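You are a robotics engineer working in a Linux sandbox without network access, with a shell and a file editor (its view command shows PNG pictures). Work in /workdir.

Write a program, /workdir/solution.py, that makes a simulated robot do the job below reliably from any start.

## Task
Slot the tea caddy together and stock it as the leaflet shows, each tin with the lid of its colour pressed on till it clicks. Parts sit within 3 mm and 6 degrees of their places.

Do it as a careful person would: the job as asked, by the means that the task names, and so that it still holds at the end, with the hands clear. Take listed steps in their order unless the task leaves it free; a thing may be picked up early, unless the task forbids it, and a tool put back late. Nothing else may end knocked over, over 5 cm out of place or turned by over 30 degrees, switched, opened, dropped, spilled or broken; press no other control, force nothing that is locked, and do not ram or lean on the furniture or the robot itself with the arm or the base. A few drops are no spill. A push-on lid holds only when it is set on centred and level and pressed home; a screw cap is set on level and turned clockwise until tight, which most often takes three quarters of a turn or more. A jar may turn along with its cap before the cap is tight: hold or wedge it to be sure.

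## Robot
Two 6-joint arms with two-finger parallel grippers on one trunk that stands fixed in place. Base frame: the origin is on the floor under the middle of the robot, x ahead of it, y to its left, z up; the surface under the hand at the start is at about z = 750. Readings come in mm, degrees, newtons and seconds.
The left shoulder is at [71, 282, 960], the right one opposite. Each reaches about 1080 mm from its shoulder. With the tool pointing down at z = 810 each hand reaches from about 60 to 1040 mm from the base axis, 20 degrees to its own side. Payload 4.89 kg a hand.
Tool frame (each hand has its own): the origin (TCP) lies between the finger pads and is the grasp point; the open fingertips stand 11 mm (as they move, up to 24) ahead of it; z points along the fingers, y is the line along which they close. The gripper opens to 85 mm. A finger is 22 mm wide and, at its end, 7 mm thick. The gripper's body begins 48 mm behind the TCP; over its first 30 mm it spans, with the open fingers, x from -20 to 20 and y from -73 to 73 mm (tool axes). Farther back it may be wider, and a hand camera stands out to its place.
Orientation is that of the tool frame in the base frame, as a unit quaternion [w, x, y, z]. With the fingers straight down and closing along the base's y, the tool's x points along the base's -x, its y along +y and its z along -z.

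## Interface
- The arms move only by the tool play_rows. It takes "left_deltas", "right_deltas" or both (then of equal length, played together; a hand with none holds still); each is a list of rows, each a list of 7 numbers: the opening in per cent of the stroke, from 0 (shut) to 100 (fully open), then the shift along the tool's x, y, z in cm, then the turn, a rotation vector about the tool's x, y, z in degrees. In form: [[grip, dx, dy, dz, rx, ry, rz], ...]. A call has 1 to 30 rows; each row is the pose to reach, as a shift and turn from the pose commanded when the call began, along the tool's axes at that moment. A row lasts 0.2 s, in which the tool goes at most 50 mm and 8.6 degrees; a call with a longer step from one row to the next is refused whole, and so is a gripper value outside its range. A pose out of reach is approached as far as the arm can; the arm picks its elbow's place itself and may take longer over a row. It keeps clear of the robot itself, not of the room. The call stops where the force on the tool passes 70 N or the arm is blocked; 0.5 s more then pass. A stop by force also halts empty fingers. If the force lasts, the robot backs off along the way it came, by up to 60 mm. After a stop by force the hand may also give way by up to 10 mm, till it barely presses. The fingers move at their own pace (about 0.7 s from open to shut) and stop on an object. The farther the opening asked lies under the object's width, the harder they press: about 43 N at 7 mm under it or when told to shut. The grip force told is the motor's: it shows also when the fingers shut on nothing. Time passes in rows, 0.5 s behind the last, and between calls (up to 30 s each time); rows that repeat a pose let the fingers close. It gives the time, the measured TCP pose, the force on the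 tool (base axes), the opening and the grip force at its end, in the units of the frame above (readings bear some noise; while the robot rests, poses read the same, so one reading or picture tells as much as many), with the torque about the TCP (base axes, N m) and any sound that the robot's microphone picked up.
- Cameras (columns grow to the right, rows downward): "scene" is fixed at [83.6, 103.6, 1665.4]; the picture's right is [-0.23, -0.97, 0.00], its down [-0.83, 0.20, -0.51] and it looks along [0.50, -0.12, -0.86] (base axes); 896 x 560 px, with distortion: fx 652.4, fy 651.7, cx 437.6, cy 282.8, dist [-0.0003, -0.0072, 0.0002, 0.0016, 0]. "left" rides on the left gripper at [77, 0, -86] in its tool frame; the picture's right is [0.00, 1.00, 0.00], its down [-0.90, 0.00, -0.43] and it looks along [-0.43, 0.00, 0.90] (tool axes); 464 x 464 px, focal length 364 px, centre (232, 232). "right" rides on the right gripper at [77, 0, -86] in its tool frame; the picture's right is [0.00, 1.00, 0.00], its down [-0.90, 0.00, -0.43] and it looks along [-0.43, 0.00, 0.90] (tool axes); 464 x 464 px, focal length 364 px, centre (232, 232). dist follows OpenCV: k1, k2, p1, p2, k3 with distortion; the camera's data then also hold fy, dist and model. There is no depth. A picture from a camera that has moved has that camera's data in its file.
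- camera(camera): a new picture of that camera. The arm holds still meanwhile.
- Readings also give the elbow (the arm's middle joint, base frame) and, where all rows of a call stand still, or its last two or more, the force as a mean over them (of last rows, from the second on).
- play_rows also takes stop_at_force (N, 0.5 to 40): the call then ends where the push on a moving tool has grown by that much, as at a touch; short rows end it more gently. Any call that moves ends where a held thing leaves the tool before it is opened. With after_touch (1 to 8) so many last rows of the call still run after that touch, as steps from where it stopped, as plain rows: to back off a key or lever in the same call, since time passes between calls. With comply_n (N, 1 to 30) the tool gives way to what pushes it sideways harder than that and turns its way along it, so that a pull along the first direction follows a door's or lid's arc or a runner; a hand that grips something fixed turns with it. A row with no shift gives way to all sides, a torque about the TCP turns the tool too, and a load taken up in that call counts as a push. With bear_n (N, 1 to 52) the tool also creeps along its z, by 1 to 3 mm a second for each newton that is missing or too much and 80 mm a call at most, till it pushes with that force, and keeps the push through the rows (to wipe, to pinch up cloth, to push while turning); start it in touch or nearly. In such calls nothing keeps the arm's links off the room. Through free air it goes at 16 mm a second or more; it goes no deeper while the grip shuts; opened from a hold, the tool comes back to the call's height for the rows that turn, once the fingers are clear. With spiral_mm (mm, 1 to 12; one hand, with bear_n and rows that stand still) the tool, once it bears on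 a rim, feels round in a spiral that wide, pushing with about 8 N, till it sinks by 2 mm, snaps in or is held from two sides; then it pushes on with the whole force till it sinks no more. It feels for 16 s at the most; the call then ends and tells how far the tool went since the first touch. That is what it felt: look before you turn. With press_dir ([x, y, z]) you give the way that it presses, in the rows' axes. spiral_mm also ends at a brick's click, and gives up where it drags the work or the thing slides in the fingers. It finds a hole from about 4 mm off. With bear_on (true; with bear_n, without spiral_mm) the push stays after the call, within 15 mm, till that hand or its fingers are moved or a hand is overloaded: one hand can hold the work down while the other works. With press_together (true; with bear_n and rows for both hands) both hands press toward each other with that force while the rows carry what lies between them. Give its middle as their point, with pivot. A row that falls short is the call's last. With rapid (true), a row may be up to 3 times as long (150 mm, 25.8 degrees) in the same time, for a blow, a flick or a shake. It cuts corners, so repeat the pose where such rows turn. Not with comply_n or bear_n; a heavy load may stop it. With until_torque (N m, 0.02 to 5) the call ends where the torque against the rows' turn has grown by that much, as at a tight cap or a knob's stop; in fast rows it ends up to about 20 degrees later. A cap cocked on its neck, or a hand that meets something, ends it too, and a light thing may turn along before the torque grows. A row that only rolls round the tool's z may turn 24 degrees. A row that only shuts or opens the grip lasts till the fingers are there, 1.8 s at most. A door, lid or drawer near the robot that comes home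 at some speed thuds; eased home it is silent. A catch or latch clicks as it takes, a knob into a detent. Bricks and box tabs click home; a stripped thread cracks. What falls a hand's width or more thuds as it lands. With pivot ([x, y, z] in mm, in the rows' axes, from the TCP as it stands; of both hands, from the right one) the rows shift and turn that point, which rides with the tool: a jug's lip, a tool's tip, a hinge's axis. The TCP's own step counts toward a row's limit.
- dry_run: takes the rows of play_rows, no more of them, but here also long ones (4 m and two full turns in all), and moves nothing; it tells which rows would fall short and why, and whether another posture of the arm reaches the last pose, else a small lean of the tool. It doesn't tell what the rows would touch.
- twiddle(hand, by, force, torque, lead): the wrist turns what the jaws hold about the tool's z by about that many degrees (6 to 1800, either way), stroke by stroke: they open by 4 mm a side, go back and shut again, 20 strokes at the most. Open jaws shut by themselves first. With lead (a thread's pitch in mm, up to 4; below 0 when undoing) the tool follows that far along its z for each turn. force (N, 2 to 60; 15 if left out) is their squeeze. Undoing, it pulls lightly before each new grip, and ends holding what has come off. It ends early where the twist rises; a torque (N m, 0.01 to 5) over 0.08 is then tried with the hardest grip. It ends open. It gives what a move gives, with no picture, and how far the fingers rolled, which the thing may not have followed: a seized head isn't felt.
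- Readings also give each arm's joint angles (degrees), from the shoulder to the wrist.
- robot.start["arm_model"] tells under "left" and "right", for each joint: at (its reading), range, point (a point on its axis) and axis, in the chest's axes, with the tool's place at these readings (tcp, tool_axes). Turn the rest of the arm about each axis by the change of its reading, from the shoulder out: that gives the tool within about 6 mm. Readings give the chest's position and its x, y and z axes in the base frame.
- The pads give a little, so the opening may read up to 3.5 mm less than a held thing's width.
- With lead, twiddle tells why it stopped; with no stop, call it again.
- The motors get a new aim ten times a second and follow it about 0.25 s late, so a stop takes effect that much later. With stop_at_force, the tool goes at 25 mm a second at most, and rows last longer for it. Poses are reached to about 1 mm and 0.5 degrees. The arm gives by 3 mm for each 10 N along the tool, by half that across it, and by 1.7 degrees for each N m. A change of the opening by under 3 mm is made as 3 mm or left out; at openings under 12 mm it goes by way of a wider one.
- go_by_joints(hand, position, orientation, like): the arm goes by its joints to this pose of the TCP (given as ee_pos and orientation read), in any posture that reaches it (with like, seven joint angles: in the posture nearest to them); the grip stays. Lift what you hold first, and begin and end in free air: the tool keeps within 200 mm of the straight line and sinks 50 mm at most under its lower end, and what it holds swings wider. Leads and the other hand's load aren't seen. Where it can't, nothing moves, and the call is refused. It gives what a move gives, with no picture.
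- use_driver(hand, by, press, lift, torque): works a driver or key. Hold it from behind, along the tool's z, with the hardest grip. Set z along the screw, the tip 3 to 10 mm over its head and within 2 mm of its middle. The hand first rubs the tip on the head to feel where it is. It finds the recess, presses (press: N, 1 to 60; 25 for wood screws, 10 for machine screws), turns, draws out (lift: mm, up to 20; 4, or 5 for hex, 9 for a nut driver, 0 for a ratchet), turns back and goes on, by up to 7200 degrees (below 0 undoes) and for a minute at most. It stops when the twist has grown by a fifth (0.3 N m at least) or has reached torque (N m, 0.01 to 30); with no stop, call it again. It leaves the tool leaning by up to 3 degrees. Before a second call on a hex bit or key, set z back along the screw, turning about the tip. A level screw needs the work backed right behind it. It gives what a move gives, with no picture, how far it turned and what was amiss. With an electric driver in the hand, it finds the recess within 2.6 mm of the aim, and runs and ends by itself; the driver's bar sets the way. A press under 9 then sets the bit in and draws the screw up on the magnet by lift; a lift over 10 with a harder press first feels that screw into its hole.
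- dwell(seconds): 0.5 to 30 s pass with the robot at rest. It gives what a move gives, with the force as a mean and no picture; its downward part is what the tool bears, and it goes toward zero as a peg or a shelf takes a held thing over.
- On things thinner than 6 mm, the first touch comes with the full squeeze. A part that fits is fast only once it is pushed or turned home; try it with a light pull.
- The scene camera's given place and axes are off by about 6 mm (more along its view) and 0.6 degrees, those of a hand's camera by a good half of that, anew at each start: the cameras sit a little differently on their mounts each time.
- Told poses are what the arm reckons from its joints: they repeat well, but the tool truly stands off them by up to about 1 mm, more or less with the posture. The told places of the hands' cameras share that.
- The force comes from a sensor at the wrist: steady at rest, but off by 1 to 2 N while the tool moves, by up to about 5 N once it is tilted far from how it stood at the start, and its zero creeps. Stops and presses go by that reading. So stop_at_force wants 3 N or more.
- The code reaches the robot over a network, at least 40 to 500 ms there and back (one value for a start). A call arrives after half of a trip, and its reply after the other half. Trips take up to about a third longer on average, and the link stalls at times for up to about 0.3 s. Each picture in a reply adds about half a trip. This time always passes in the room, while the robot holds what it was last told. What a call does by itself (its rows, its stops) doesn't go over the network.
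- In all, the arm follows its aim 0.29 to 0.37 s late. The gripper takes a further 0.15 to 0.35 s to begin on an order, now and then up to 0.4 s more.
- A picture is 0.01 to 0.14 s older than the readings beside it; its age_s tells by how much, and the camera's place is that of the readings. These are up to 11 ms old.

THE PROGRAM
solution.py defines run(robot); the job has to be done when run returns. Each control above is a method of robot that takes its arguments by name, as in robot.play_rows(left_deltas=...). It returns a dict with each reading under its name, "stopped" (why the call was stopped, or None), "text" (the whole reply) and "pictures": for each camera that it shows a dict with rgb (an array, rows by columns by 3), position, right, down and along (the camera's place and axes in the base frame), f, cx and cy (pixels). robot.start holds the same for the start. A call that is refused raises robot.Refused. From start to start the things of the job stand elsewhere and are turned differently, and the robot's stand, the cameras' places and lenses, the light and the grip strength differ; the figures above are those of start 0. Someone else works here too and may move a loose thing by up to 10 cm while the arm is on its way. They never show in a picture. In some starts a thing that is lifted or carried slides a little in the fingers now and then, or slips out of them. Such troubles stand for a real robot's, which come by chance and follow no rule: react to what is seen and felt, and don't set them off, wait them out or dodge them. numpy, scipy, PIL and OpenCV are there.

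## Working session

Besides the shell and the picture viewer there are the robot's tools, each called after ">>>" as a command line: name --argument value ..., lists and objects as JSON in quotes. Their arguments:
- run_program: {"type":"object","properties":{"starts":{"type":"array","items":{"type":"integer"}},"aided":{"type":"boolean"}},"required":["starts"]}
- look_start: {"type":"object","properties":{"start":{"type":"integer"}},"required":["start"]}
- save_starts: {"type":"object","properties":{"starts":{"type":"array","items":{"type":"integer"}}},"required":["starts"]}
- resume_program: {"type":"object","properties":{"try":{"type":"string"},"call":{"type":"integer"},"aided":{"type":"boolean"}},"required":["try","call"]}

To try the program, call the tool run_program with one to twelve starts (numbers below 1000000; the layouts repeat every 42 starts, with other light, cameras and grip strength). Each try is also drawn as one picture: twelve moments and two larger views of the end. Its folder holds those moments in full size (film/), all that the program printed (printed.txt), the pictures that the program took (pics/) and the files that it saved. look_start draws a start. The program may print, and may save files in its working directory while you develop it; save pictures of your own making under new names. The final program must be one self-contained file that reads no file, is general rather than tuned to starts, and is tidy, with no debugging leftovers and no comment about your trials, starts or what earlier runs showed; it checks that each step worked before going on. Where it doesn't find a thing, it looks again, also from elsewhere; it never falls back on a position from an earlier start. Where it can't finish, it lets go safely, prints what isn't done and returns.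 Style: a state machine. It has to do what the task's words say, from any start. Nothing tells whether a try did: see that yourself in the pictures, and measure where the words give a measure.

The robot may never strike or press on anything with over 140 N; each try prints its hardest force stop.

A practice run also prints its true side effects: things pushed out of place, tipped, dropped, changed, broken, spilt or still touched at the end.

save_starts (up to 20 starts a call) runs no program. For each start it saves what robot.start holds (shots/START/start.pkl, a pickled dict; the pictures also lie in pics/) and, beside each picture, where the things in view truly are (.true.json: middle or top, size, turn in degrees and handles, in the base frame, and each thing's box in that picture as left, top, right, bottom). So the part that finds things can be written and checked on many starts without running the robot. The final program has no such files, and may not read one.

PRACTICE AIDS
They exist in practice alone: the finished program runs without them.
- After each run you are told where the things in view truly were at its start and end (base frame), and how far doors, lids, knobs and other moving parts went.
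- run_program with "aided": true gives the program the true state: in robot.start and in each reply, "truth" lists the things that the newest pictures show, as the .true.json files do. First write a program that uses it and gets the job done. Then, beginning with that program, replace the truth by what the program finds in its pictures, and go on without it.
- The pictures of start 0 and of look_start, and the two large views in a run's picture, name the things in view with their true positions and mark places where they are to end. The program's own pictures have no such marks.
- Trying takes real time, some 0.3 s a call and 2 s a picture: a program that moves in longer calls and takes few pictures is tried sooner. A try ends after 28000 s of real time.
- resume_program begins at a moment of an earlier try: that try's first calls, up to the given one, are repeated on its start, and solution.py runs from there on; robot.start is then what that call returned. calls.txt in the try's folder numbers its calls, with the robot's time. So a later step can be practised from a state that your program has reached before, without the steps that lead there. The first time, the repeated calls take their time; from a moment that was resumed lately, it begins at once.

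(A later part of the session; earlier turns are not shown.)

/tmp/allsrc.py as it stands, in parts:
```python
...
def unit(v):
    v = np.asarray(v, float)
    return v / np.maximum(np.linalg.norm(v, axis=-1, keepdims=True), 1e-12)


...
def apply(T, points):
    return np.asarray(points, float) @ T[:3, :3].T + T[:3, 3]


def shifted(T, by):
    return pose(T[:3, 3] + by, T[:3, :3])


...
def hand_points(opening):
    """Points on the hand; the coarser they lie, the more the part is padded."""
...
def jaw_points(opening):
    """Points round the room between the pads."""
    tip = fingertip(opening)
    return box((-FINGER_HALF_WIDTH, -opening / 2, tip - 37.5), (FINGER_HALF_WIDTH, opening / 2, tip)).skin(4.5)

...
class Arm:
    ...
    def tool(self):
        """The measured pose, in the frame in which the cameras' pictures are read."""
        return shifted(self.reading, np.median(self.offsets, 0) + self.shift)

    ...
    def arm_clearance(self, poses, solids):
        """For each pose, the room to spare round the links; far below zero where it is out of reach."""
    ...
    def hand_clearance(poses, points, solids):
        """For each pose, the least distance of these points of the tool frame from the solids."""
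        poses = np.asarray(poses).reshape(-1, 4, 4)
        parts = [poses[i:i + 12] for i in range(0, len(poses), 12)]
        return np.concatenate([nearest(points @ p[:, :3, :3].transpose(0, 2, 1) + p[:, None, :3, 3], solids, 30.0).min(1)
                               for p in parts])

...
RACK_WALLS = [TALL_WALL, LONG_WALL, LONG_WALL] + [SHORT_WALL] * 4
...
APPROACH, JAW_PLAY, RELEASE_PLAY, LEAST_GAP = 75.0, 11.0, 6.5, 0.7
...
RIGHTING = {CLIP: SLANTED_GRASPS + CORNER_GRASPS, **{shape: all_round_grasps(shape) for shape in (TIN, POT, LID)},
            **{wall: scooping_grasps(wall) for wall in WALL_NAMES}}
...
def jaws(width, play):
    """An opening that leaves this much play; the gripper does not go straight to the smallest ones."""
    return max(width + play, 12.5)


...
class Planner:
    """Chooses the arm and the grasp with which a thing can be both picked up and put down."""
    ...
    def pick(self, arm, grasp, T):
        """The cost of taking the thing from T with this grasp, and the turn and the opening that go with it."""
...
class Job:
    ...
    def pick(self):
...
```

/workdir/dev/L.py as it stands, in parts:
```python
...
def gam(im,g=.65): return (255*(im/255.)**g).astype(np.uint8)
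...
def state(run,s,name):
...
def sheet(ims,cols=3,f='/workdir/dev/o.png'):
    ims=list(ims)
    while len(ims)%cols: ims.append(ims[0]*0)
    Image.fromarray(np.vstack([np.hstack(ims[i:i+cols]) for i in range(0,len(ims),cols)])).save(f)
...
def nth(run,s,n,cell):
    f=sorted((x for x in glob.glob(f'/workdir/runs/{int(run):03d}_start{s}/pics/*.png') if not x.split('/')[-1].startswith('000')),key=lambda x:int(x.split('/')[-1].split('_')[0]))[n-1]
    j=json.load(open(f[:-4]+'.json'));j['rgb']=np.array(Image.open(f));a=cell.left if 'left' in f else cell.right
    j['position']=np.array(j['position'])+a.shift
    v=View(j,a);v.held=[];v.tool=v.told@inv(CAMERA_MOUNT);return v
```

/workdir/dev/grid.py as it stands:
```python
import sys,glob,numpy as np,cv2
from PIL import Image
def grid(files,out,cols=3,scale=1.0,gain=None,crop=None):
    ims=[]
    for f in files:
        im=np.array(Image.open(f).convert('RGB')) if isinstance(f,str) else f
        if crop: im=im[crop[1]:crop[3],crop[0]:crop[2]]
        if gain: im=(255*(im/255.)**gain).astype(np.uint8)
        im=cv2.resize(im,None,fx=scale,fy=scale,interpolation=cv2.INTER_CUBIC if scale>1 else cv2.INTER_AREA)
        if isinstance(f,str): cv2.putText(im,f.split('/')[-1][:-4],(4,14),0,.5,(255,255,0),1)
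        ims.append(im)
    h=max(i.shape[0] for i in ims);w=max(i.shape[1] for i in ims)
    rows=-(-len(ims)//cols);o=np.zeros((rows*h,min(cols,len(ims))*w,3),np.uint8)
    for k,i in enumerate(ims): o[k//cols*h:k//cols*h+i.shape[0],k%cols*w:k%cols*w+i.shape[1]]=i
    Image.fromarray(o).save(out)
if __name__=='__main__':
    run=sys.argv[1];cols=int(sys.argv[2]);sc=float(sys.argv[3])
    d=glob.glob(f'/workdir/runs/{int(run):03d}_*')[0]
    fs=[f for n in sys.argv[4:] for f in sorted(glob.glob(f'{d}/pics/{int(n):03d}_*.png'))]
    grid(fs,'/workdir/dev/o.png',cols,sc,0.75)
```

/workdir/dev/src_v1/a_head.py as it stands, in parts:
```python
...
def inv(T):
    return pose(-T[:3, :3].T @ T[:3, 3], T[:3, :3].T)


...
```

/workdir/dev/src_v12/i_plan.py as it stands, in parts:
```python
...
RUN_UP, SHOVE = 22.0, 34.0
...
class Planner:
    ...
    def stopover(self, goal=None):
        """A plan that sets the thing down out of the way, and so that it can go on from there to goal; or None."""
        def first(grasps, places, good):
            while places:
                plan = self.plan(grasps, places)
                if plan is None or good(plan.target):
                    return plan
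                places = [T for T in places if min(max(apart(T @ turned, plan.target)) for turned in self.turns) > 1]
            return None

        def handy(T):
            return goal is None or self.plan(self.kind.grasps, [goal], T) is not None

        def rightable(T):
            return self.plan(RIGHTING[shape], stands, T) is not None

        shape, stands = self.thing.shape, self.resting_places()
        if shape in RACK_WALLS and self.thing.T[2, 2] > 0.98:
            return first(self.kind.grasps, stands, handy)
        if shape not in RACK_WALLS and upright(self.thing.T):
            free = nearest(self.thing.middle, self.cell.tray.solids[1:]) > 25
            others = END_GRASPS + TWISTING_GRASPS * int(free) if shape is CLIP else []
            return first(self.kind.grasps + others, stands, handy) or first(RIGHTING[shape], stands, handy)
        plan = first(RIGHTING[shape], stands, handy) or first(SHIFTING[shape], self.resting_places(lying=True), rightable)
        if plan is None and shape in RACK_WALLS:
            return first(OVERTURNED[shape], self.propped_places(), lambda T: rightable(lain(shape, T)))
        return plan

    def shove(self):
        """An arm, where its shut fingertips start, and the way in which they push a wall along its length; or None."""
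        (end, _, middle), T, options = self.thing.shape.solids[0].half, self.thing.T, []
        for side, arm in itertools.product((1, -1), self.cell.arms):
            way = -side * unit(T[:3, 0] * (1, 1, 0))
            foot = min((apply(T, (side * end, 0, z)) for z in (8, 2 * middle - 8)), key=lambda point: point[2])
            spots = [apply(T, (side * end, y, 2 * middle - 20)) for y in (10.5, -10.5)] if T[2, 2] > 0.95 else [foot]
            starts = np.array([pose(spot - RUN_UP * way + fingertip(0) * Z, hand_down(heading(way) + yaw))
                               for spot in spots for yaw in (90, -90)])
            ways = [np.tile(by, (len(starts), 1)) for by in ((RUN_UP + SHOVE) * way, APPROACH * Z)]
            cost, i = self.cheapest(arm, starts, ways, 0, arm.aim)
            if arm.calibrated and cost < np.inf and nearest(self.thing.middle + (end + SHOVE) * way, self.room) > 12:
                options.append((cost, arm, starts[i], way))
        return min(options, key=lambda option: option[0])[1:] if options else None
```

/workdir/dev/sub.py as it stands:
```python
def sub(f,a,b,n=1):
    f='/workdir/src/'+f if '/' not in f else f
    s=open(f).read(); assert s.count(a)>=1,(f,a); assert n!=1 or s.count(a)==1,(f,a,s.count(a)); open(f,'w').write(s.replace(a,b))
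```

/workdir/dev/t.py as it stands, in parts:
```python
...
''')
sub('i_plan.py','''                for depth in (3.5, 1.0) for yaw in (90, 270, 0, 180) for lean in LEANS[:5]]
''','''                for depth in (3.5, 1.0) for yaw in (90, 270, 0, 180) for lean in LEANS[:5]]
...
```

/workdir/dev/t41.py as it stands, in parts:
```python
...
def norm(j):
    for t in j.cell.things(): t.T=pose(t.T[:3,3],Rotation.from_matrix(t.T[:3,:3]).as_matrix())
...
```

```bash
cd /workdir; cat src/a_head.py src/e_parts.py; sed -n 1,140p src/c_arm.py
```

```text
"""Assembles and stocks the tea caddy. Lengths are in mm, angles in degrees, forces in N."""
import collections
import functools
import itertools
import re

import cv2
import numpy as np
from numpy.linalg import inv
from scipy import ndimage
from scipy.spatial.transform import Rotation

X, Y, Z = np.eye(3)
HANDS = ("left", "right")


# ---------------------------------------------------------------- poses

def unit(v):
    v = np.asarray(v, float)
    return v / np.maximum(np.linalg.norm(v, axis=-1, keepdims=True), 1e-12)


def turn(vector):
    return Rotation.from_rotvec(np.asarray(vector, float), degrees=True).as_matrix()


def turn_of(matrix):
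    return Rotation.from_matrix(matrix[:3, :3]).as_rotvec(degrees=True)


def pose(position=(0, 0, 0), axes=None):
    T = np.eye(4)
    T[:3, 3] = position
    if axes is not None:
        T[:3, :3] = axes
    return T


def flat(position, yaw=0.0):
    return pose(position, turn(Z * yaw))


def apply(T, points):
    return np.asarray(points, float) @ T[:3, :3].T + T[:3, 3]


def shifted(T, by):
    return pose(T[:3, 3] + by, T[:3, :3])


def lifted(T, height):
    return shifted(T, (height - T[2, 3]) * Z)


def nudged(T, step):
    """T shifted and turned along its own axes by the six numbers of step."""
    return T @ pose(step[:3], turn(step[3:6]))


def stepped(T, step, about):
    """T carried along as the pose about is nudged by step."""
    return nudged(about, step) @ inv(about) @ T


def between(A, B, share):
    return pose(A[:3, 3] + share * (B[:3, 3] - A[:3, 3]), A[:3, :3] @ turn(share * turn_of(inv(A) @ B)))


def apart(A, B):
    """The distance and the angle between two poses."""
    return np.linalg.norm(A[:3, 3] - B[:3, 3]), np.linalg.norm(turn_of(inv(A) @ B))


def heading(v):
    return np.degrees(np.arctan2(v[1], v[0]))


def wrap(angle, period=360.0):
    return (angle + period / 2) % period - period / 2


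def angle_between(a, b):
    return np.degrees(np.arccos(np.clip(unit(a) @ unit(b), -1, 1)))


def hand_down(yaw, lean=0.0):
    """Tool axes with the fingers down and the camera facing yaw; lean tips the fingers that way."""
    return turn(Z * yaw) @ turn(Y * (180 - lean))


# ---------------------------------------------------------------- the parts
# Each shape's origin is the middle of its underside. The caddy's x runs from left to right, its y to the back.

TABLE_Z = 750.0
TABLE_WIDTH = 695.0
BASE_TOP, GROOVE_FLOOR, PITCH = 20.0, 10.0, 68.0
WALL_TOP = BASE_TOP + 44.0
NOTCH_DEPTH = 22.0
TRAY_TOP, FIN_TOP = 6.0, 26.5
RACK_FLOOR, RACK_TOP, RACK_PITCH = 8.0, 22.0, 34.0
TIN_HEIGHT, POT_HEIGHT, LID_HEIGHT, CLIP_HEIGHT = 74.0, 70.0, 14.0, 21.0
CLIP_DEPTH, LID_SEAT = 17.4, 65.7
TEA_COLOURS, POT_COLOURS = ("green", "red", "yellow"), ("white", "brown", "blue")


def outline(x0, y0, x1, y1, z):
    corners = [(x0, y0, z), (x1, y0, z), (x1, y1, z), (x0, y1, z)]
    return list(zip(corners, corners[1:] + corners[:1]))


def box_lines(x0, y0, z0, x1, y1, z1):
    return (outline(x0, y0, x1, y1, z0) + outline(x0, y0, x1, y1, z1)
            + [((x, y, z0), (x, y, z1)) for x in (x0, x1) for y in (y0, y1)])


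def wall_shape(length, height, notches, from_top):
    """A 5 mm board along x with notches in its upper or lower edge."""
    cut, back = (height, 0.0) if from_top else (0.0, height)
    floor = height - NOTCH_DEPTH if from_top else NOTCH_DEPTH
    lead = cut + 1.5 * np.sign(floor - cut)
    ends = [-length / 2] + [x + side * 2.8 for x in notches for side in (-1, 1)] + [length / 2]
    detail, lines = [box((ends[0], -2.5, back), (ends[-1], 2.5, floor))], []
    for x0, x1 in zip(ends[::2], ends[1::2]):
        detail.append(box((x0, -2.5, back), (x1, 2.5, lead)))
        detail.append(box((x0 + 1.5 * (x0 > ends[0]), -2.5, back), (x1 - 1.5 * (x1 < ends[-1]), 2.5, cut)))
        lines += [((x0 + 1, y, cut), (x1 - 1, y, cut)) for y in (-2.5, 2.5)]
    for y in (-2.5, 2.5):
        lines += [((ends[0], y, back), (ends[-1], y, back))] + [((x, y, 0), (x, y, height)) for x in (ends[0], ends[-1])]
        lines += [((x, y, floor), (x, y, lead)) for x in ends[1:-1]] + [((x - 2.2, y, floor), (x + 2.2, y, floor)) for x in notches]
    lines += [((x, -2.2, z), (x, 2.2, z)) for x in (ends[0], ends[-1]) for z in (0, height)]
    lines += [((x, -2.2, z), (x, 2.2, z)) for x in ends[1:-1] for z in (floor, lead)]
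    return Shape([box((ends[0], -2.5, 0), (ends[-1], 2.5, height))], lines, detail=detail)


def joined(parts, spacing):
    """One shape made of (shape, pose) pairs."""
    return Shape([solid for shape, T in parts for solid in shape.at(T)],
                 [apply(T, line) for shape, T in parts for line in shape.lines
                  if np.linalg.norm(np.subtract(*line)) > 30], spacing=spacing,
                 detail=[solid.moved(T) for shape, T in parts for solid in shape.detail])


GROOVES = PITCH * np.array([-1.5, -0.5, 0.5, 1.5])
BASE = Shape([box((-123, -90, 0), (123, 90, BASE_TOP))], outline(-123, -90, 123, 90, BASE_TOP))
GROOVED_BASE = Shape(BASE.solids, BASE.lines + [((x + s, -78, BASE_TOP), (x + s, 78, BASE_TOP)) for x in GROOVES for s in (-3, 3)])
SHORT_WALL = wall_shape(160, 54, (-PITCH, 0, PITCH), True)
LONG_WALL = wall_shape(228, 44, GROOVES, False)
TALL_WALL = wall_shape(228, 105, GROOVES, False)
WALL_NAMES = {SHORT_WALL: "short wall", LONG_WALL: "long wall", TALL_WALL: "tall wall"}
WALL_PLACES = ([(SHORT_WALL, flat((x, 0, GROOVE_FLOOR), 90)) for x in GROOVES]
               + [(shape, flat((0, y, BASE_TOP))) for shape, y in zip((LONG_WALL, LONG_WALL, TALL_WALL), (-PITCH, 0, PITCH))])
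TIN = Shape([drum(26, 0, 64), drum(24, 60, TIN_HEIGHT)], rims=[(26, 0), (24.3, 73.1), (22.65, 73.7)], sides=[(26.25, 2, 60)],
            spacing=3, detail=[drum(26, 0, 62), drum(24.2, 60, 72.9), drum(22.65, 60, 73.7)])
POT = Shape([drum(25, 0, POT_HEIGHT), drum(22, 60, 88)], rims=[(25, 0), (25.1, POT_HEIGHT), (22.8, POT_HEIGHT)],
            sides=[(25.15, 2, 68)], spacing=3, detail=[drum(25, 0, POT_HEIGHT), drum(20.5, 60, 86)])
LID = Shape([drum(27.3, 0, LID_HEIGHT)], rims=[(27.3, 0), (27.2, LID_HEIGHT - 0.2)], sides=[(27.3, 1, 13)], spacing=3)
# The radii and heights at which a pot and a lid show their open ends, toward where and up to what angle.
MARKS = {POT: ((6, 14), (76, 80, 84), Z, 100), LID: ((22.5, 23.5), (0,), -Z, 62)}
CLIP = Shape([box((-20, -5.5, 0), (20, 5.5, CLIP_HEIGHT))], box_lines(-20, -5.5, 0, 20, 5.5, CLIP_HEIGHT), spacing=2)

TABLE = Shape([box((0, 0, -40), (TABLE_WIDTH, 1200, 0))],
              [((0, 0, 0), (TABLE_WIDTH, 0, 0))] + [((x, 0, 0), (x, 700, 0)) for x in (0, TABLE_WIDTH)], spacing=10)
ROOM_WALL = box((TABLE_WIDTH, -2000, -750), (TABLE_WIDTH + 400, 2500, 1500))
TRAY = Shape([box((-130, -145, 0), (130, 145, TRAY_TOP))] + [box((x - 20, -124, 0), (x + 20, -119.4, FIN_TOP)) for x in (-80, 4, 88)],
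             outline(-130, -145, 130, 145, TRAY_TOP), spacing=8)
RACK = Shape([box((-126, -60, 0), (126, 60, RACK_TOP))], outline(-126, -60, 126, 60, RACK_TOP), spacing=8)
RACK_WALLS = [TALL_WALL, LONG_WALL, LONG_WALL] + [SHORT_WALL] * 4
SHEET = pose((0, 0, 8.5), turn(X * 59.7))
LEAFLET = Shape([box((-210, 0, -4), (210, 299, 0)).moved(SHEET), box((-210, 0, 0), (210, 170, 4)),
                 box((-210, 100, 0), (210, 170, 170))],
                [apply(SHEET, line) for line in outline(-210, 0, 210, 299, 0)], spacing=8)
LEAFLET.detail = []
PLAN_MIDDLE, PLAN_PITCH, PLAN_TINS, PLAN_POTS, PLAN_CLIPS = 100.6, 25.6, 58.0, 32.5, 19.3
ROBOT_BODY = [box((-110, -520, 0), (150, 520, 800)), drum(45, 800, 1500).moved(pose((-40, 0, 0))),
              drum(70, 790, 900).moved(pose((60, 420, 0))), drum(70, 790, 900).moved(pose((60, -420, 0)))]

# The middles of the areas in which the fixtures are searched for, along the table's axes.
BASE_ON_TABLE, RACK_ON_TABLE = flat((185, 160, 0)), flat((199, 390, 0))
TRAY_ON_TABLE, LEAFLET_ON_TABLE = flat((485, 185, 0)), flat((320, 550, 0))
STOCK_AREA, LEAFLET_AREA = box((0, 0, 0), (TABLE_WIDTH, 1200, 120)), box((0, 490, 0), (TABLE_WIDTH - 130, 1200, 275))


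def rack_slot(index):
    return flat(((index - 3) * RACK_PITCH, 0, RACK_FLOOR), 90)


FULL_RACK = joined([(shape, rack_slot(i)) for i, shape in enumerate(RACK_WALLS)], 8)
ON_TABLE = (8, 8, 1.0, 0, 0, 3)


# ---------------------------------------------------------------- the arms

class Trouble(Exception):
    """A step did not work out; the state machine decides how to go on."""


class NoWay(Trouble):
    """An arm cannot get to where it should."""


class Lost(Trouble):
    """A fixture has been searched for in vain."""


UPPER_ARM, FOREARM, WRIST_SIDE, WRIST_AHEAD, WRIST_TO_TCP = 425.0, 392.2, 134.0, 100.0, 242.0
REACH = (156.0, 803.0)
ROLL_LIMIT = 168.0
ARM_MARGIN = 12.0
ROW_SHIFT, ROW_TURN, CALL_ROWS = 40.0, 7.5, 30


class Arm:
    """One arm: its kinematics, the room that it takes up, and its moves."""

    def __init__(self, robot, hand, readings):
        self.robot, self.hand, self.readings = robot, hand, readings
        self.side = 1 if hand == "left" else -1
        self.shoulder = np.add(readings["chest position"], robot.start["arm_model"][hand]["point"][0])
        self.offsets, self.shift = [], np.zeros(3)
        self.note_offset(robot.start["pictures"][hand])
        self.aim = self.tool
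        self.grip = min(self.opening, STROKE)
        self.load, self.heard = None, []
        self.mount, self.grey = np.zeros(6), None
        self.calibrated, self.parked, self.barred = False, False, []

    @property
    def reading(self):
        w, x, y, z = self.readings[self.hand + "_orientation"]
        return pose(self.readings[self.hand + "_ee_pos"], Rotation.from_quat([x, y, z, w]).as_matrix())

    @property
    def tool(self):
        """The measured pose, in the frame in which the cameras' pictures are read."""
        return shifted(self.reading, np.median(self.offsets, 0) + self.shift)

    def note_offset(self, picture):
        self.offsets.append(picture["position"] - apply(self.reading, CAMERA_MOUNT[:3, 3]))

    @property
    def opening(self):
        return self.readings[self.hand + "_opening"]

    @property
    def force(self):
        return np.array(self.readings[self.hand + "_force"])

    def posture(self, poses):
        """For tool poses: how far within reach they are, the swing and roll angles, and balls that fill the links."""
        poses = np.asarray(poses).reshape(-1, 4, 4)
        x, z = poses[:, :3, 0], poses[:, :3, 2]
        wrist = poses[:, :3, 3] - WRIST_TO_TCP * z - self.shoulder
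        radius = np.hypot(wrist[:, 0], wrist[:, 1])
        swing = np.arctan2(wrist[:, 1], wrist[:, 0]) + self.side * np.arcsin(np.minimum(WRIST_SIDE / radius, 1))
        out = np.stack([np.cos(swing), np.sin(swing), 0 * swing], -1)
        left = np.cross(Z, out)
        ahead = unit(np.cross(z, left))
        roll = np.degrees(np.arctan2((x * np.cross(z, ahead)).sum(1), -(x * ahead).sum(1)))
        outward = self.side * left
        second = wrist - WRIST_AHEAD * ahead
        first = second + WRIST_SIDE * outward
        span = np.linalg.norm(first, axis=1)
        along = np.clip((UPPER_ARM ** 2 - FOREARM ** 2 + span ** 2) / (2 * span), -UPPER_ARM, UPPER_ARM)
        elbow = unit(first) * along[:, None] + np.cross(unit(first), left) * np.sqrt(UPPER_ARM ** 2 - along ** 2)[:, None]
        reachable = ((span > REACH[0]) & (span < REACH[1]) & (np.abs(roll) < ROLL_LIMIT) & (radius > WRIST_SIDE + 45)
                     & (np.abs((z * left).sum(1)) < 0.9) & (np.abs(swing) < np.radians(160)))
        balls = [(0 * elbow, 70)] + [(elbow * s - 138 * outward, 68 if s in (0, 1) else 52) for s in np.linspace(0, 1, 7)]
        balls += [(elbow + (first - elbow) * s, 65) for s in np.linspace(0, 1, 10)]
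        balls += [(first + 25 * outward, 52), (first - 50 * outward, 44), (second - 25 * ahead, 50), (second, 50),
                  (wrist - 25 * z, 50), (wrist, 50), (wrist + 60 * z, 44)]
        centres = np.stack([centre for centre, _ in balls], 1) + self.shoulder
        for barred in self.barred:
            reachable &= np.linalg.norm(centres - barred, axis=2).max(1) > 25
        within = np.where(reachable, np.minimum(span - REACH[0], REACH[1] - span), 0)
        return within, np.degrees(swing), roll, centres, np.array([r for _, r in balls], float)

    def solids(self, T=None):
        """The room that this arm takes up, now or at T, as the other arm has to mind it."""
        T = self.aim if T is None else T
        _, _, _, centres, radii = self.posture(T)
        balls = [drum(r, -r, r).moved(pose(c)) for c, r in zip(centres[0], radii)]
        return balls + [box((-60, -80, -160), (100, 80, 30)).moved(T)]

    def perches(self):
        """Poses in which the arm may wait, the usual one first."""
        for height, bearing, radius in itertools.product((1120, 1250), (40, 25, 10, 0, -15, -30, 65, 90), (300, 380)):
            way = turn(Z * self.side * bearing) @ X
            yield pose(self.shoulder * (1, 1, 0) + radius * way + height * Z, hand_down(heading(way)))

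    def keeps_off(self, T, solids, margin=0.0):
        """Whether at T both the links and the hand have room to spare."""
        return self.arm_clearance(T, solids)[0] > margin and self.hand_clearance(T, self.swept(), solids)[0] > 22

    def arm_clearance(self, poses, solids):
        """For each pose, the room to spare round the links; far below zero where it is out of reach."""
        poses = np.asarray(poses).reshape(-1, 4, 4)
        within, _, _, centres, radii = self.posture(poses)
        spare = (nearest(centres[:, 3:], solids, 130.0) - radii[3:]).min(1)
        marks = np.array([[0, 0, 0], [0, 45, -60], [0, -45, -60], [70, 0, -97], [-25, 0, -100], [0, 0, -150]], float)
        hand = marks @ poses[:, :3, :3].transpose(0, 2, 1) + poses[:, None, :3, 3]
        hand = np.concatenate([hand, centres[:, -3:]], 1)
        gaps = np.linalg.norm(hand[:, :, None] - centres[:, None, :8], axis=-1) - radii[:8] - 40
        return np.where(within > 0, np.min([spare, gaps.min((1, 2)), within + ARM_MARGIN / 2], 0) - ARM_MARGIN, -1000.0)

    @staticmethod
    def hand_clearance(poses, points, solids):
        """For each pose, the least distance of these points of the tool frame from the solids."""
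        poses = np.asarray(poses).reshape(-1, 4, 4)
        parts = [poses[i:i + 12] for i in range(0, len(poses), 12)]
        return np.concatenate([nearest(points @ p[:, :3, :3].transpose(0, 2, 1) + p[:, None, :3, 3], solids, 30.0).min(1)
                               for p in parts])

    def leg(self, A, B, step=ROW_SHIFT):
        """Poses from A to B, a row apart. The hand swings round the way that the wrist's range allows."""
        _, swing, roll, _, _ = self.posture([A, B])
        _, _, z, w = Rotation.from_matrix(B[:3, :3] @ A[:3, :3].T).as_quat()
        expected = swing[1] - swing[0] + roll[1] - roll[0]
        yaw = expected + wrap(2 * np.degrees(np.arctan2(z, w)) - expected)
        rest = turn_of(A[:3, :3].T @ turn(-Z * yaw) @ B[:3, :3])
        way = B[:3, 3] - A[:3, 3]
        rate = np.linalg.norm(Z * yaw + A[:3, :3] @ rest)
        count = int(np.ceil(max(np.linalg.norm(way) / step, rate / ROW_TURN, 1)))
        return [pose(A[:3, 3] + s * way, turn(Z * yaw * s) @ A[:3, :3] @ turn(rest * s))
                for s in np.linspace(0, 1, count + 1)[1:]]

    def swept(self):
        """Points of the hand and of what it holds, in the tool frame."""
        points = hand_points(round(self.opening))
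        if self.load is not None:
```

```bash
cd /workdir/dev; cat > t1.py <<'E'
from L import *
j=state(48,269,'222_choose');c=j.cell
t=j.thing
print(t.name,t.T, 'rack frame',(inv(c.rack.T)@t.T))
for p in c.parts:
    if p.T is not None and p is not t:
        q=inv(t.T)@p.T
        if np.linalg.norm(q[:3,3])<250 and p.shape not in RACK_WALLS: print('  ',p.name,q[:3,3])
others=[p for p in c.parts if p.shape not in RACK_WALLS]
for name,ign in (('all',()),('no parts',others),('no parts, leaflet',others+[c.leaflet]),('no parts, tray',others+[c.tray]),('no parts, rack',others+[c.rack])):
    P=Planner(c,t,ign)
    t0=time.time()
    ok=[(arm.hand,i) for arm in c.arms for i,g in enumerate(RIGHTING[t.shape]) if P.pick(arm,g,t.T)[0]<np.inf]
    print(name,len(ok),ok[:10],time.time()-t0)
P=Planner(c,t,others)
for arm in c.arms:
  for i,g in enumerate(RIGHTING[t.shape]):
    T=t.T@g.twist@g.tool
    if T[2,2]<-0.3:
        pts=np.vstack([hand_points(round(jaws(5+g.slack,RELEASE_PLAY))),jaw_points(jaws(5+g.slack,RELEASE_PLAY))])
        print(arm.hand,i,T[:3,3],T[:3,2],[ (arm.arm_clearance(t.T@tn@g.twist@g.tool,P.room)[0].round(),arm.hand_clearance(t.T@tn@g.twist@g.tool,pts,P.room)[0].round(1)) for tn in P.turns])
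E
python t1.py | sed 's/np.float64//g' | cut -c1-170
```

```text
tall wall [[  0.38  -0.     0.92 668.08]
 [  0.92  -0.    -0.38 108.76]
 [  0.     1.     0.   773.09]
 [  0.     0.     0.     1.  ]] rack frame [[ -0.38  -0.     0.92  26.76]
 [  0.92  -0.     0.38 -40.4 ]
 [  0.     1.     0.    24.52]
 [  0.     0.     0.     1.  ]]
   red lid [-117.44  -18.53  150.17]
   red tin [ -8.9  -24.56 169.61]
all 0 [] 2.049466609954834
no parts 0 [] 1.5904014110565186
no parts, leaflet 0 [] 1.3944244384765625
no parts, tray 1 [('right', 103)] 1.4024968147277832
no parts, rack 0 [] 1.5502798557281494
left 1 [773.06  65.46 778.97] [-0.87  0.36 -0.34] [((-1000.0), (-11.0)), ((-1000.0), (-20.0))]
left 3 [771.46  66.11 782.44] [-0.78  0.32 -0.54] [((-1000.0), (-10.3)), ((-1000.0), (-19.9))]
left 6 [771.47  62.94 778.97] [-0.69  0.63 -0.34] [((-1000.0), (-11.0)), ((-1000.0), (-20.0))]
left 8 [770.19  64.11 782.44] [-0.62  0.57 -0.54] [((-1000.0), (-10.3)), ((-1000.0), (-19.9))]
left 11 [773.7   68.36 778.97] [-0.94  0.04 -0.34] [((-1000.0), (-11.0)), ((-1000.0), (-20.0))]
left 13 [771.97  68.43 782.44] [-0.84  0.04 -0.54] [((-1000.0), (-10.3)), ((-1000.0), (-19.9))]
left 16 [805.09 143.11 778.99] [-0.87  0.36 -0.34] [((-1000.0), (-11.0)), ((-1000.0), (-20.0))]
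left 18 [803.49 143.77 782.46] [-0.78  0.32 -0.54] [((-1000.0), (-0.3)), ((-1000.0), (-19.9))]
left 21 [803.5  140.6  778.99] [-0.69  0.63 -0.34] [((-1000.0), (-11.0)), ((-1000.0), (-20.0))]
left 23 [802.22 141.76 782.46] [-0.62  0.57 -0.54] [((-1000.0), (0.6)), ((-1000.0), (-19.9))]
left 26 [805.73 146.01 778.99] [-0.94  0.04 -0.34] [((-1000.0), (-11.0)), ((-1000.0), (-20.0))]
left 28 [804.   146.09 782.46] [-0.84  0.04 -0.54] [((-1000.0), (-1.9)), ((-1000.0), (-20.0))]
left 31 [813.1  162.52 779.  ] [-0.87  0.36 -0.34] [((-1000.0), (-11.0)), ((-1000.0), (-20.0))]
left 33 [811.5  163.18 782.46] [-0.78  0.32 -0.54] [((-1000.0), (-1.9)), ((-1000.0), (-20.0))]
left 36 [811.5  160.01 779.  ] [-0.69  0.63 -0.34] [((-1000.0), (-11.0)), ((-1000.0), (-20.0))]
left 38 [810.23 161.18 782.46] [-0.62  0.57 -0.54] [((-1000.0), (3.1)), ((-1000.0), (-20.0))]
left 41 [813.74 165.43 779.  ] [-0.94  0.04 -0.34] [((-1000.0), (-11.0)), ((-1000.0), (-20.0))]
left 43 [812.01 165.5  782.46] [-0.84  0.04 -0.54] [((-1000.0), (-1.9)), ((-1000.0), (-20.0))]
left 46 [741.03 -12.2  778.95] [-0.87  0.36 -0.34] [((-1000.0), (-11.0)), ((-1000.0), (-20.0))]
left 48 [739.43 -11.54 782.42] [-0.78  0.32 -0.54] [((-1000.0), (-1.7)), ((-1000.0), (-19.9))]
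left 51 [739.44 -14.71 778.95] [-0.69  0.63 -0.34] [((-1000.0), (-11.0)), ((-1000.0), (-20.0))]
left 53 [738.16 -13.54 782.42] [-0.62  0.57 -0.54] [((-1000.0), (0.3)), ((-1000.0), (-19.9))]
left 56 [741.67  -9.29 778.95] [-0.94  0.04 -0.34] [((-1000.0), (-11.0)), ((-1000.0), (-20.0))]
left 58 [739.95  -9.22 782.42] [-0.84  0.04 -0.54] [((-1000.0), (-2.4)), ((-1000.0), (-19.9))]
left 61 [733.03 -31.61 778.95] [-0.87  0.36 -0.34] [((-1000.0), (-11.0)), ((-1000.0), (-20.0))]
left 63 [731.43 -30.95 782.41] [-0.78  0.32 -0.54] [((-1000.0), (-2.4)), ((-1000.0), (-19.9))]
left 66 [731.43 -34.12 778.95] [-0.69  0.63 -0.34] [((-1000.0), (-11.0)), ((-1000.0), (-20.0))]
left 68 [730.15 -32.96 782.41] [-0.62  0.57 -0.54] [((-1000.0), (-2.4)), ((-1000.0), (-19.9))]
left 71 [733.66 -28.71 778.95] [-0.94  0.04 -0.34] [((-1000.0), (-11.0)), ((-1000.0), (-20.0))]
left 73 [731.94 -28.63 782.41] [-0.84  0.04 -0.54] [((-1000.0), (-2.4)), ((-1000.0), (-19.9))]
left 76 [817.17 174.49 779.  ] [-0.94 -0.04 -0.34] [((-1000.0), (-20.6)), ((-1000.0), (-20.0))]
left 78 [815.44 174.42 782.46] [-0.84 -0.04 -0.54] [((-1000.0), (-9.9)), ((-1000.0), (-20.0))]
left 81 [816.52 177.4  779.  ] [-0.87 -0.36 -0.34] [((-1000.0), (-35.0)), ((-1000.0), (-20.0))]
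left 83 [814.92 176.73 782.46] [-0.77 -0.32 -0.54] [((-1000.0), (-30.9)), ((-1000.0), (-20.0))]
left 86 [814.92 179.9  779.  ] [-0.69 -0.64 -0.34] [((-1000.0), (-35.0)), ((-1000.0), (-19.9))]
left 88 [813.65 178.73 782.46] [-0.62 -0.57 -0.54] [((-1000.0), (-34.0)), ((-1000.0), (-20.0))]
left 91 [727.47 -42.97 778.95] [-0.64  0.69 -0.34] [((-1000.0), (-11.0)), ((-1000.0), (-20.0))]
left 93 [726.3  -41.7  782.41] [-0.57  0.62 -0.54] [((-1000.0), (-2.4)), ((-1000.0), (-19.9))]
left 96 [724.97 -44.57 778.94] [-0.36  0.87 -0.34] [((-1000.0), (-11.0)), ((-1000.0), (-20.0))]
left 98 [724.3  -42.98 782.41] [-0.32  0.77 -0.54] [((-1000.0), (-2.4)), ((-1000.0), (-19.9))]
left 101 [722.06 -45.22 778.94] [-0.04  0.94 -0.34] [((-1000.0), (-11.1)), ((-1000.0), (-20.0))]
left 103 [721.98 -43.5  782.41] [-0.04  0.84 -0.54] [((-1000.0), (-2.4)), ((-1000.0), (-19.9))]
right 1 [773.06  65.46 778.97] [-0.87  0.36 -0.34] [((-1000.0), (-11.0)), ((-1000.0), (-20.0))]
right 3 [771.46  66.11 782.44] [-0.78  0.32 -0.54] [((-1000.0), (-10.3)), ((-1000.0), (-19.9))]
right 6 [771.47  62.94 778.97] [-0.69  0.63 -0.34] [((-1000.0), (-11.0)), ((-1000.0), (-20.0))]
right 8 [770.19  64.11 782.44] [-0.62  0.57 -0.54] [((-1000.0), (-10.3)), ((-1000.0), (-19.9))]
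right 11 [773.7   68.36 778.97] [-0.94  0.04 -0.34] [((-1000.0), (-11.0)), ((-1000.0), (-20.0))]
right 13 [771.97  68.43 782.44] [-0.84  0.04 -0.54] [((-1000.0), (-10.3)), ((-1000.0), (-19.9))]
right 16 [805.09 143.11 778.99] [-0.87  0.36 -0.34] [((-1000.0), (-11.0)), ((-1000.0), (-20.0))]
right 18 [803.49 143.77 782.46] [-0.78  0.32 -0.54] [((-1000.0), (-0.3)), ((-1000.0), (-19.9))]
right 21 [803.5  140.6  778.99] [-0.69  0.63 -0.34] [((-1000.0), (-11.0)), ((-1000.0), (-20.0))]
right 23 [802.22 141.76 782.46] [-0.62  0.57 -0.54] [((-1000.0), (0.6)), ((-1000.0), (-19.9))]
right 26 [805.73 146.01 778.99] [-0.94  0.04 -0.34] [((-1000.0), (-11.0)), ((-1000.0), (-20.0))]
right 28 [804.   146.09 782.46] [-0.84  0.04 -0.54] [((-1000.0), (-1.9)), ((-1000.0), (-20.0))]
right 31 [813.1  162.52 779.  ] [-0.87  0.36 -0.34] [((-1000.0), (-11.0)), ((-1000.0), (-20.0))]
right 33 [811.5  163.18 782.46] [-0.78  0.32 -0.54] [((-1000.0), (-1.9)), ((-1000.0), (-20.0))]
right 36 [811.5  160.01 779.  ] [-0.69  0.63 -0.34] [((-1000.0), (-11.0)), ((-1000.0), (-20.0))]
right 38 [810.23 161.18 782.46] [-0.62  0.57 -0.54] [((-1000.0), (3.1)), ((-1000.0), (-20.0))]
right 41 [813.74 165.43 779.  ] [-0.94  0.04 -0.34] [((-1000.0), (-11.0)), ((-1000.0), (-20.0))]
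right 43 [812.01 165.5  782.46] [-0.84  0.04 -0.54] [((-1000.0), (-1.9)), ((-1000.0), (-20.0))]
right 46 [741.03 -12.2  778.95] [-0.87  0.36 -0.34] [((-1000.0), (-11.0)), ((-1000.0), (-20.0))]
right 48 [739.43 -11.54 782.42] [-0.78  0.32 -0.54] [((-1000.0), (-1.7)), ((-1000.0), (-19.9))]
right 51 [739.44 -14.71 778.95] [-0.69  0.63 -0.34] [((-1000.0), (-11.0)), ((-1000.0), (-20.0))]
right 53 [738.16 -13.54 782.42] [-0.62  0.57 -0.54] [((-20.0), (0.3)), ((-1000.0), (-19.9))]
right 56 [741.67  -9.29 778.95] [-0.94  0.04 -0.34] [((-1000.0), (-11.0)), ((-1000.0), (-20.0))]
right 58 [739.95  -9.22 782.42] [-0.84  0.04 -0.54] [((-1000.0), (-2.4)), ((-1000.0), (-19.9))]
right 61 [733.03 -31.61 778.95] [-0.87  0.36 -0.34] [((-1000.0), (-11.0)), ((-1000.0), (-20.0))]
right 63 [731.43 -30.95 782.41] [-0.78  0.32 -0.54] [((-1000.0), (-2.4)), ((-1000.0), (-19.9))]
right 66 [731.43 -34.12 778.95] [-0.69  0.63 -0.34] [((-1000.0), (-11.0)), ((-1000.0), (-20.0))]
right 68 [730.15 -32.96 782.41] [-0.62  0.57 -0.54] [((-25.0), (-2.4)), ((-1000.0), (-19.9))]
right 71 [733.66 -28.71 778.95] [-0.94  0.04 -0.34] [((-1000.0), (-11.0)), ((-1000.0), (-20.0))]
right 73 [731.94 -28.63 782.41] [-0.84  0.04 -0.54] [((-1000.0), (-2.4)), ((-1000.0), (-19.9))]
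right 76 [817.17 174.49 779.  ] [-0.94 -0.04 -0.34] [((-1000.0), (-20.6)), ((-1000.0), (-20.0))]
right 78 [815.44 174.42 782.46] [-0.84 -0.04 -0.54] [((-1000.0), (-9.9)), ((-1000.0), (-20.0))]
right 81 [816.52 177.4  779.  ] [-0.87 -0.36 -0.34] [((-1000.0), (-35.0)), ((-1000.0), (-20.0))]
right 83 [814.92 176.73 782.46] [-0.77 -0.32 -0.54] [((-1000.0), (-30.9)), ((-1000.0), (-20.0))]
right 86 [814.92 179.9  779.  ] [-0.69 -0.64 -0.34] [((-1000.0), (-35.0)), ((-1000.0), (-19.9))]
right 88 [813.65 178.73 782.46] [-0.62 -0.57 -0.54] [((-1000.0), (-34.0)), ((-1000.0), (-20.0))]
right 91 [727.47 -42.97 778.95] [-0.64  0.69 -0.34] [((-60.0), (-11.0)), ((-1000.0), (-20.0))]
right 93 [726.3  -41.7  782.41] [-0.57  0.62 -0.54] [((-23.0), (-2.4)), ((-1000.0), (-19.9))]
right 96 [724.97 -44.57 778.94] [-0.36  0.87 -0.34] [((-21.0), (-11.0)), ((-1000.0), (-20.0))]
right 98 [724.3  -42.98 782.41] [-0.32  0.77 -0.54] [((9.0), (-2.4)), ((-1000.0), (-19.9))]
right 101 [722.06 -45.22 778.94] [-0.04  0.94 -0.34] [((-1000.0), (-11.1)), ((-1000.0), (-20.0))]
right 103 [721.98 -43.5  782.41] [-0.04  0.84 -0.54] [((50.0), (-2.4)), ((-1000.0), (-19.9))]
```

```bash
cd /workdir/dev; cat > t2.py <<'E'
from sub import sub
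sub('i_plan.py','''            return first(self.kind.grasps, stands, handy)
''','''            return first(self.kind.grasps, stands, handy) or first(RIGHTING[shape], stands, handy)
''')
sub('i_plan.py','''        for side, arm in itertools.product((1, -1), self.cell.arms):
            way = -side * unit(T[:3, 0] * (1, 1, 0))
            foot = min((apply(T, (side * end, 0, z)) for z in (8, 2 * middle - 8)), key=lambda point: point[2])
''','''        for side, rise, arm in itertools.product((1, -1), (0, 5), self.cell.arms):
            way = -side * unit(T[:3, 0] * (1, 1, 0))
            foot = min((apply(T, (side * end, 0, z)) for z in (8, 2 * middle - 8)), key=lambda point: point[2]) + rise * Z
''')
sub('i_plan.py','''options.append((cost, arm, starts[i], way))''','''options.append((cost + 4 * rise, arm, starts[i], way))''')
E
python t2.py; cat > t1.py <<'E'
from L import *
j=state(48,263,'129_choose');c=j.cell
P=Planner(c,j.thing);r=P.shove();print(r and (r[0].hand,(inv(c.rack.T)@r[1])[:3,3],r[2]))
if r:
    j.thing.T=shifted(j.thing.T,SHOVE*r[2]);p=Planner(c,j.thing).stopover(j.step.aim);print(p and (p.arm.hand,p.cost,p.opening,(inv(c.rack.T)@p.target)[:3,3]))
j=state(48,265,'117_choose');c=j.cell
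t0=time.time();p=Planner(c,j.thing).stopover(j.step.aim);print(p and (p.arm.hand,p.cost,p.opening,p.grasp.tool[:3,3],p.grasp.tool[:3,2],(inv(c.rack.T)@p.target)[:3,3]),time.time()-t0)
sheet([gam(nth(48,265,n,c).rgb) for n in (40,41,42)])
E
python t1.py; cd ..; grep -n -B3 -A12 "^press" runs/048_start268/log.txt | cut -c1-160 | head -90; grep -n -A22 "sight yellow tin" runs/048_start270/log.txt | cut -c1-160 | head -60
```

```text
('left', array([ 17.52, 102.07,  50.99]), array([-0.71, -0.71,  0.  ]))
('left', np.float64(18.963857076558142), np.float64(16.0), array([102.,  -0.,   8.]))
('left', np.float64(8.149050760526247), np.float64(16.0), array([-71. ,   0. ,  63.6]), array([ 0.,  0., -1.]), array([0., 0., 8.])) 1.557952642440796
275-   fit_level 2 0.77 [1.2, 0.0]
276-   fit green lid 2 0.92 [1.7, 0.8]
277-   error [0.7, 1.5, 0.8] False
278:press green lid call 489 pic 127 t 1184 
279-   feel 33 True 25.2 [-2.1, 1.1, 3.7]
280-   fit_level 1 0.67 [1.9, 0.0]
281-   fit green lid 1 0.86 [1.3, 0.8]
282-   fit_level 2 0.74 [1.6, 0.0]
283-   fit green lid 2 0.86 [0.8, 0.4]
284-   error [1.4, 1.4, 1.1] False
285:press green lid call 497 pic 129 t 1200 
286-   feel 36 True 25.2 [-2.7, 0.9, 2.9]
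287-   fit_level 1 0.69 [2.2, 0.0]
288-   fit green lid 1 0.88 [1.3, 1.2]
289-   fit_level 2 0.8 [1.8, 0.0]
290-   fit green lid 2 0.88 [0.4, 0.5]
291-   error [1.8, 0.0, 0.0] False
292-sight green lid call 505 pic 131 t 1215 
293-   fit green lid 1 0.93 [1.7, 0.6]
294-   busy None
295-   busy 0.8
296-   plan left final 6.7 lean 1 open 65.6
297-   fit_level 1 0.81 [0.1, 0.0]
--
319-   fit_level 2 0.59 [1.2, 0.0]
320-   fit red lid 2 0.86 [2.3, 1.1]
321-   error [1.6, 2.1, 1.1] False
322:press red lid call 543 pic 140 t 1295 
323-   heard 546 snap
324-   feel 33 True 23.7 [-0.6, 0.0, 3.2]
325-   fit_level 1 0.75 [1.6, 0.0]
326-   fit red lid 1 0.87 [1.0, 1.1]
327-   fit_level 2 0.8 [1.4, 0.0]
328-   fit red lid 2 0.9 [1.1, 0.8]
329-   error [1.4, 0.0, 0.0] True
330-sight yellow lid call 551 pic 142 t 1311 
331-   fit yellow lid 1 0.96 [0.8, 2.2]
332-   busy None
333-   busy 1.9
334-   plan right final 14.8 lean 28 open 65.6
193:sight yellow tin call 332 pic 90 t 694 
194-   fit yellow tin 1 0.86 [0.4, 0.0]
195-   plan left final 5.9 lean 0 open 59.0
196-   fit_level 1 0.86 [0.0, 0.0]
197-   fit yellow tin 2 0.86 [0.0, 0.0]
198-   fit_held [0.8, 0.6, -0.1]
199-   feel 6 True 0.6 [-1.1, 0.1, -0.9]
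200-   fit_level 1 0.91 [0.4, 0.0]
201-   fit yellow tin 1 0.93 [0.1, 0.0]
202-   error [0.4, -0.0, 0.0] True
203-sight green lid call 348 pic 94 t 724 
204-   fit green lid 1 0.99 [0.3, 0.0]
205-   busy None
206-   busy 0.8
207-   plan left final 7.8 lean 15 open 65.6
208-   fit_level 1 0.98 [0.4, 0.0]
209-   fit green lid 2 0.96 [0.2, 0.0]
210-   fit_held [0.2, 0.6, -0.4]
211-   fit_level 1 0.95 [0.2, 0.0]
212-   feel 6 True 1.3 [-0.9, 0.7, -0.1]
213-   heard 361 snap
214-   feel 22 False -3.7 [-2.1, 1.7, 14.4]
215-   fit_level 1 0.84 [0.3, 0.0]
```

```bash
cd /workdir; sed -n 255,278p runs/048_start268/log.txt | cut -c1-160; sed -n 296,322p runs/048_start268/log.txt | cut -c1-160; echo; grep -n -A24 "sight yellow lid" runs/048_start270/log.txt | cut -c1-160 | head -60; tail -32 runs/048_start270/log.txt | cut -c1-160; tail -3 dev/truth.txt; cat dev/tr.py
```

```text
   fit_held [-0.1, 0.4, 0.1]
   feel 6 True -0.6 [1.8, 0.8, -0.9]
   fit_level 1 0.73 [0.9, 0.0]
   fit yellow tin 1 0.69 [1.0, 0.1]
   error [0.9, -0.0, 0.0] True
sight green lid call 467 pic 122 t 1137 
   fit green lid 1 0.89 [1.0, 2.4]
   busy None
   busy 1.0
   plan right final 10.8 lean 11 open 65.6
   fit_level 1 0.99 [1.1, 0.0]
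   fit green lid 2 0.95 [1.0, 0.0]
   fit_level 1 0.99 [0.1, 0.0]
   fit_held [-0.2, -0.1, 0.3]
   fit_level 1 0.97 [0.0, 0.0]
   feel 6 True 1.7 [-1.3, 1.0, 2.1]
   feel 22 False -5.1 [-1.7, 0.2, 11.3]
   heard 484 snap
   fit_level 1 0.79 [1.5, 0.0]
   fit green lid 1 0.93 [2.4, 0.3]
   fit_level 2 0.77 [1.2, 0.0]
   fit green lid 2 0.92 [1.7, 0.8]
   error [0.7, 1.5, 0.8] False
press green lid call 489 pic 127 t 1184 
   plan left final 6.7 lean 1 open 65.6
   fit_level 1 0.81 [0.1, 0.0]
   fit green lid 2 0.85 [0.6, 0.3]
slide green lid call 516 pic 133 t 1241 
   feel 10 False 1.9 [0.0, -0.4, 0.9]
   fit_level 1 0.71 [1.6, 0.0]
   fit green lid 1 0.88 [1.8, 0.7]
   fit_level 2 0.69 [1.2, 0.0]
   fit green lid 2 0.87 [1.7, 0.9]
   error [0.9, 1.6, 0.9] True
sight red lid call 523 pic 135 t 1250 
   fit red lid 1 1.0 [0.4, 0.0]
   busy None
   busy 1.1
   plan left final 9.4 lean 15 open 65.6
   fit_level 1 1.0 [0.2, 0.0]
   fit red lid 2 1.0 [0.1, 0.0]
   fit_held [0.9, -1.2, -0.2]
   fit_level 1 0.81 [0.7, 0.0]
   feel 6 True 2.0 [0.3, 0.4, 1.4]
   feel 22 False -6.0 [1.1, 0.7, 10.1]
   fit_level 1 0.66 [1.0, 0.0]
   fit red lid 1 0.85 [2.9, 1.4]
   fit_level 2 0.59 [1.2, 0.0]
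   fit red lid 2 0.86 [2.3, 1.1]
   error [1.6, 2.1, 1.1] False
press red lid call 543 pic 140 t 1295 

233:sight yellow lid call 382 pic 102 t 789 
234-   fit yellow lid 1 0.94 [0.6, 0.0]
235-   busy None
236-   busy 0.7
237-   plan right final 15.6 lean 28 open 65.6
238-   fit_level 1 0.96 [0.5, 0.0]
239-   fit yellow lid 2 0.85 [0.2, 0.0]
240-   fit_level 1 0.96 [0.3, 0.0]
241-   fit_held [0.4, -0.1, 0.6]
242-   fit_level 1 0.84 [0.2, 0.0]
243-   feel 6 True 2.2 [-0.7, 1.2, 0.2]
244-   heard 400 snap
245-   feel 22 False 0.2 [-3.8, -0.9, 21.2]
246-   fit_level 1 0.85 [1.4, 0.0]
247-   fit yellow lid 1 0.86 [1.9, 0.2]
248-   fit_level 2 0.84 [1.4, 0.0]
249-   fit yellow lid 2 0.85 [1.6, 0.2]
250-   error [1.4, 0.0, 0.0] True
251-sight white pot call 406 pic 107 t 841 
252-   fit white pot 1 0.91 [0.6, 0.0]
253-   busy 29.3
254-   busy None
255-   plan left final 12.8 lean 38 open 61.0
256-   fit_level 1 0.87 [0.2, 0.0]
257-   fit white pot 2 0.88 [0.0, 0.0]
sight blue pot call 488 pic 127 t 1022 
   fit blue pot 1 0.96 [0.4, 0.0]
   busy 21.4
   busy None
   plan left final 7.9 lean 15 open 61.0
   fit_level 1 0.92 [0.2, 0.0]
   fit blue pot 2 0.94 [0.1, 0.0]
   fit_held [0.2, 0.3, -0.1]
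   feel 6 True 0.3 [-1.2, 2.0, -0.6]
   fit_level 1 0.88 [0.4, 0.0]
   fit blue pot 1 0.92 [0.7, 0.0]
   error [0.4, 0.0, 0.0] True
review blue pot call 507 pic 131 t 1062 
   fit_level 2 0.96 [1.2, 0.1]
   fit white name clip 2 0.95 [0.2, 0.6]
   fit_level 2 0.77 [0.3, 0.0]
   fit brown name clip 2 0.76 [0.5, 0.3]
   fit_level 2 0.98 [0.8, 0.0]
   fit blue name clip 2 0.93 [3.7, 7.1]
   fit_level 2 0.94 [0.4, 0.0]
   fit green lid 2 0.95 [0.2, 1.7]
   fit_level 2 0.91 [0.6, 0.0]
   fit red lid 2 0.92 [0.2, 0.8]
   fit_level 2 0.96 [1.5, 0.0]
   fit yellow lid 2 0.96 [0.3, 1.0]
   fit_level 2 0.96 [0.9, 0.0]
   fit white pot 2 0.95 [0.2, 0.0]
   fit_level 2 0.96 [1.3, 0.0]
   fit brown pot 2 0.96 [0.0, 0.0]
   fit_level 2 0.94 [0.5, 0.0]
   fit blue pot 2 0.94 [0.1, 0.0]
finish blue pot call 511 pic 133 t 1068 
44 236 592 93 541 138 490 183 439 228 471 110 516 161 561 212 488 232 538 185 589 141 442 181 420 155 494 135 472 110 544 90
44 237 569 59 524 110 479 161 434 212 450 90 502 135 553 180 483 208 527 157 573 105 432 163 405 141 476 111 451 90 521 61
44 238 546 -122 497 -74 449 -26 401 22 425 -98 473 -50 521 -2 x x 498 -25 546 -75 402 -27 377 -50 449 -74 425 -98 498 -122
from L import *
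NAMES=['green lid','red lid','yellow lid','white pot','white name clip','brown pot','brown name clip','blue pot']
PL=np.array([(-68,34),(0,34),(68,34),(-68,-34),(-68,-68),(0,-34),(0,-68),(68,-34)],float)
W=np.array([(102,0),(34,0),(-34,0),(-102,0),(0,-68),(0,0),(0,68)],float)
def truths():
    for l in open('/workdir/dev/truth.txt'):
        f=l.split();run,s=int(f[0]),int(f[1]);p=np.array([np.nan if x=='x' else float(x) for x in f[2:]]).reshape(-1,2)
        w=p[:7];c=w.mean(0);zw=(w-c)@(1,1j);a=np.angle((zw*np.conj(W@(1,1j))).sum())
        e=((p[7:]-c)@(1,1j))*np.exp(-1j*a)-PL@(1,1j)
        yield run,s,np.c_[e.real,e.imag]
if __name__=='__main__':
    A=[];M=[]
    for run,s,e in truths():
        j=state(run,s,'*_review');m=[]
        for n in NAMES:
            st=next(x for x in j.steps if x.thing.name==n);m.append((inv(st.goal)@st.thing.T)[:2,3] @ st.place[:2,:2].T)
            m[-1]=(inv(j.cell.base.T)@st.thing.T)[:2,3]-st.place[:2,3]
        A.append(e);M.append(m)
        print(s,'true',np.hypot(*e.T).round(1),'meas err',np.hypot(*(np.array(m)-e).T).round(1))
    A=np.array(A);M=np.array(M)
    print('true mean',np.nanmean(A,0).T,'sd',np.nanstd(A,0).T,sep='\n');print('meas-true mean',np.nanmean(M-A,0).T,'sd',np.nanstd(M-A,0).T,sep='\n')
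```

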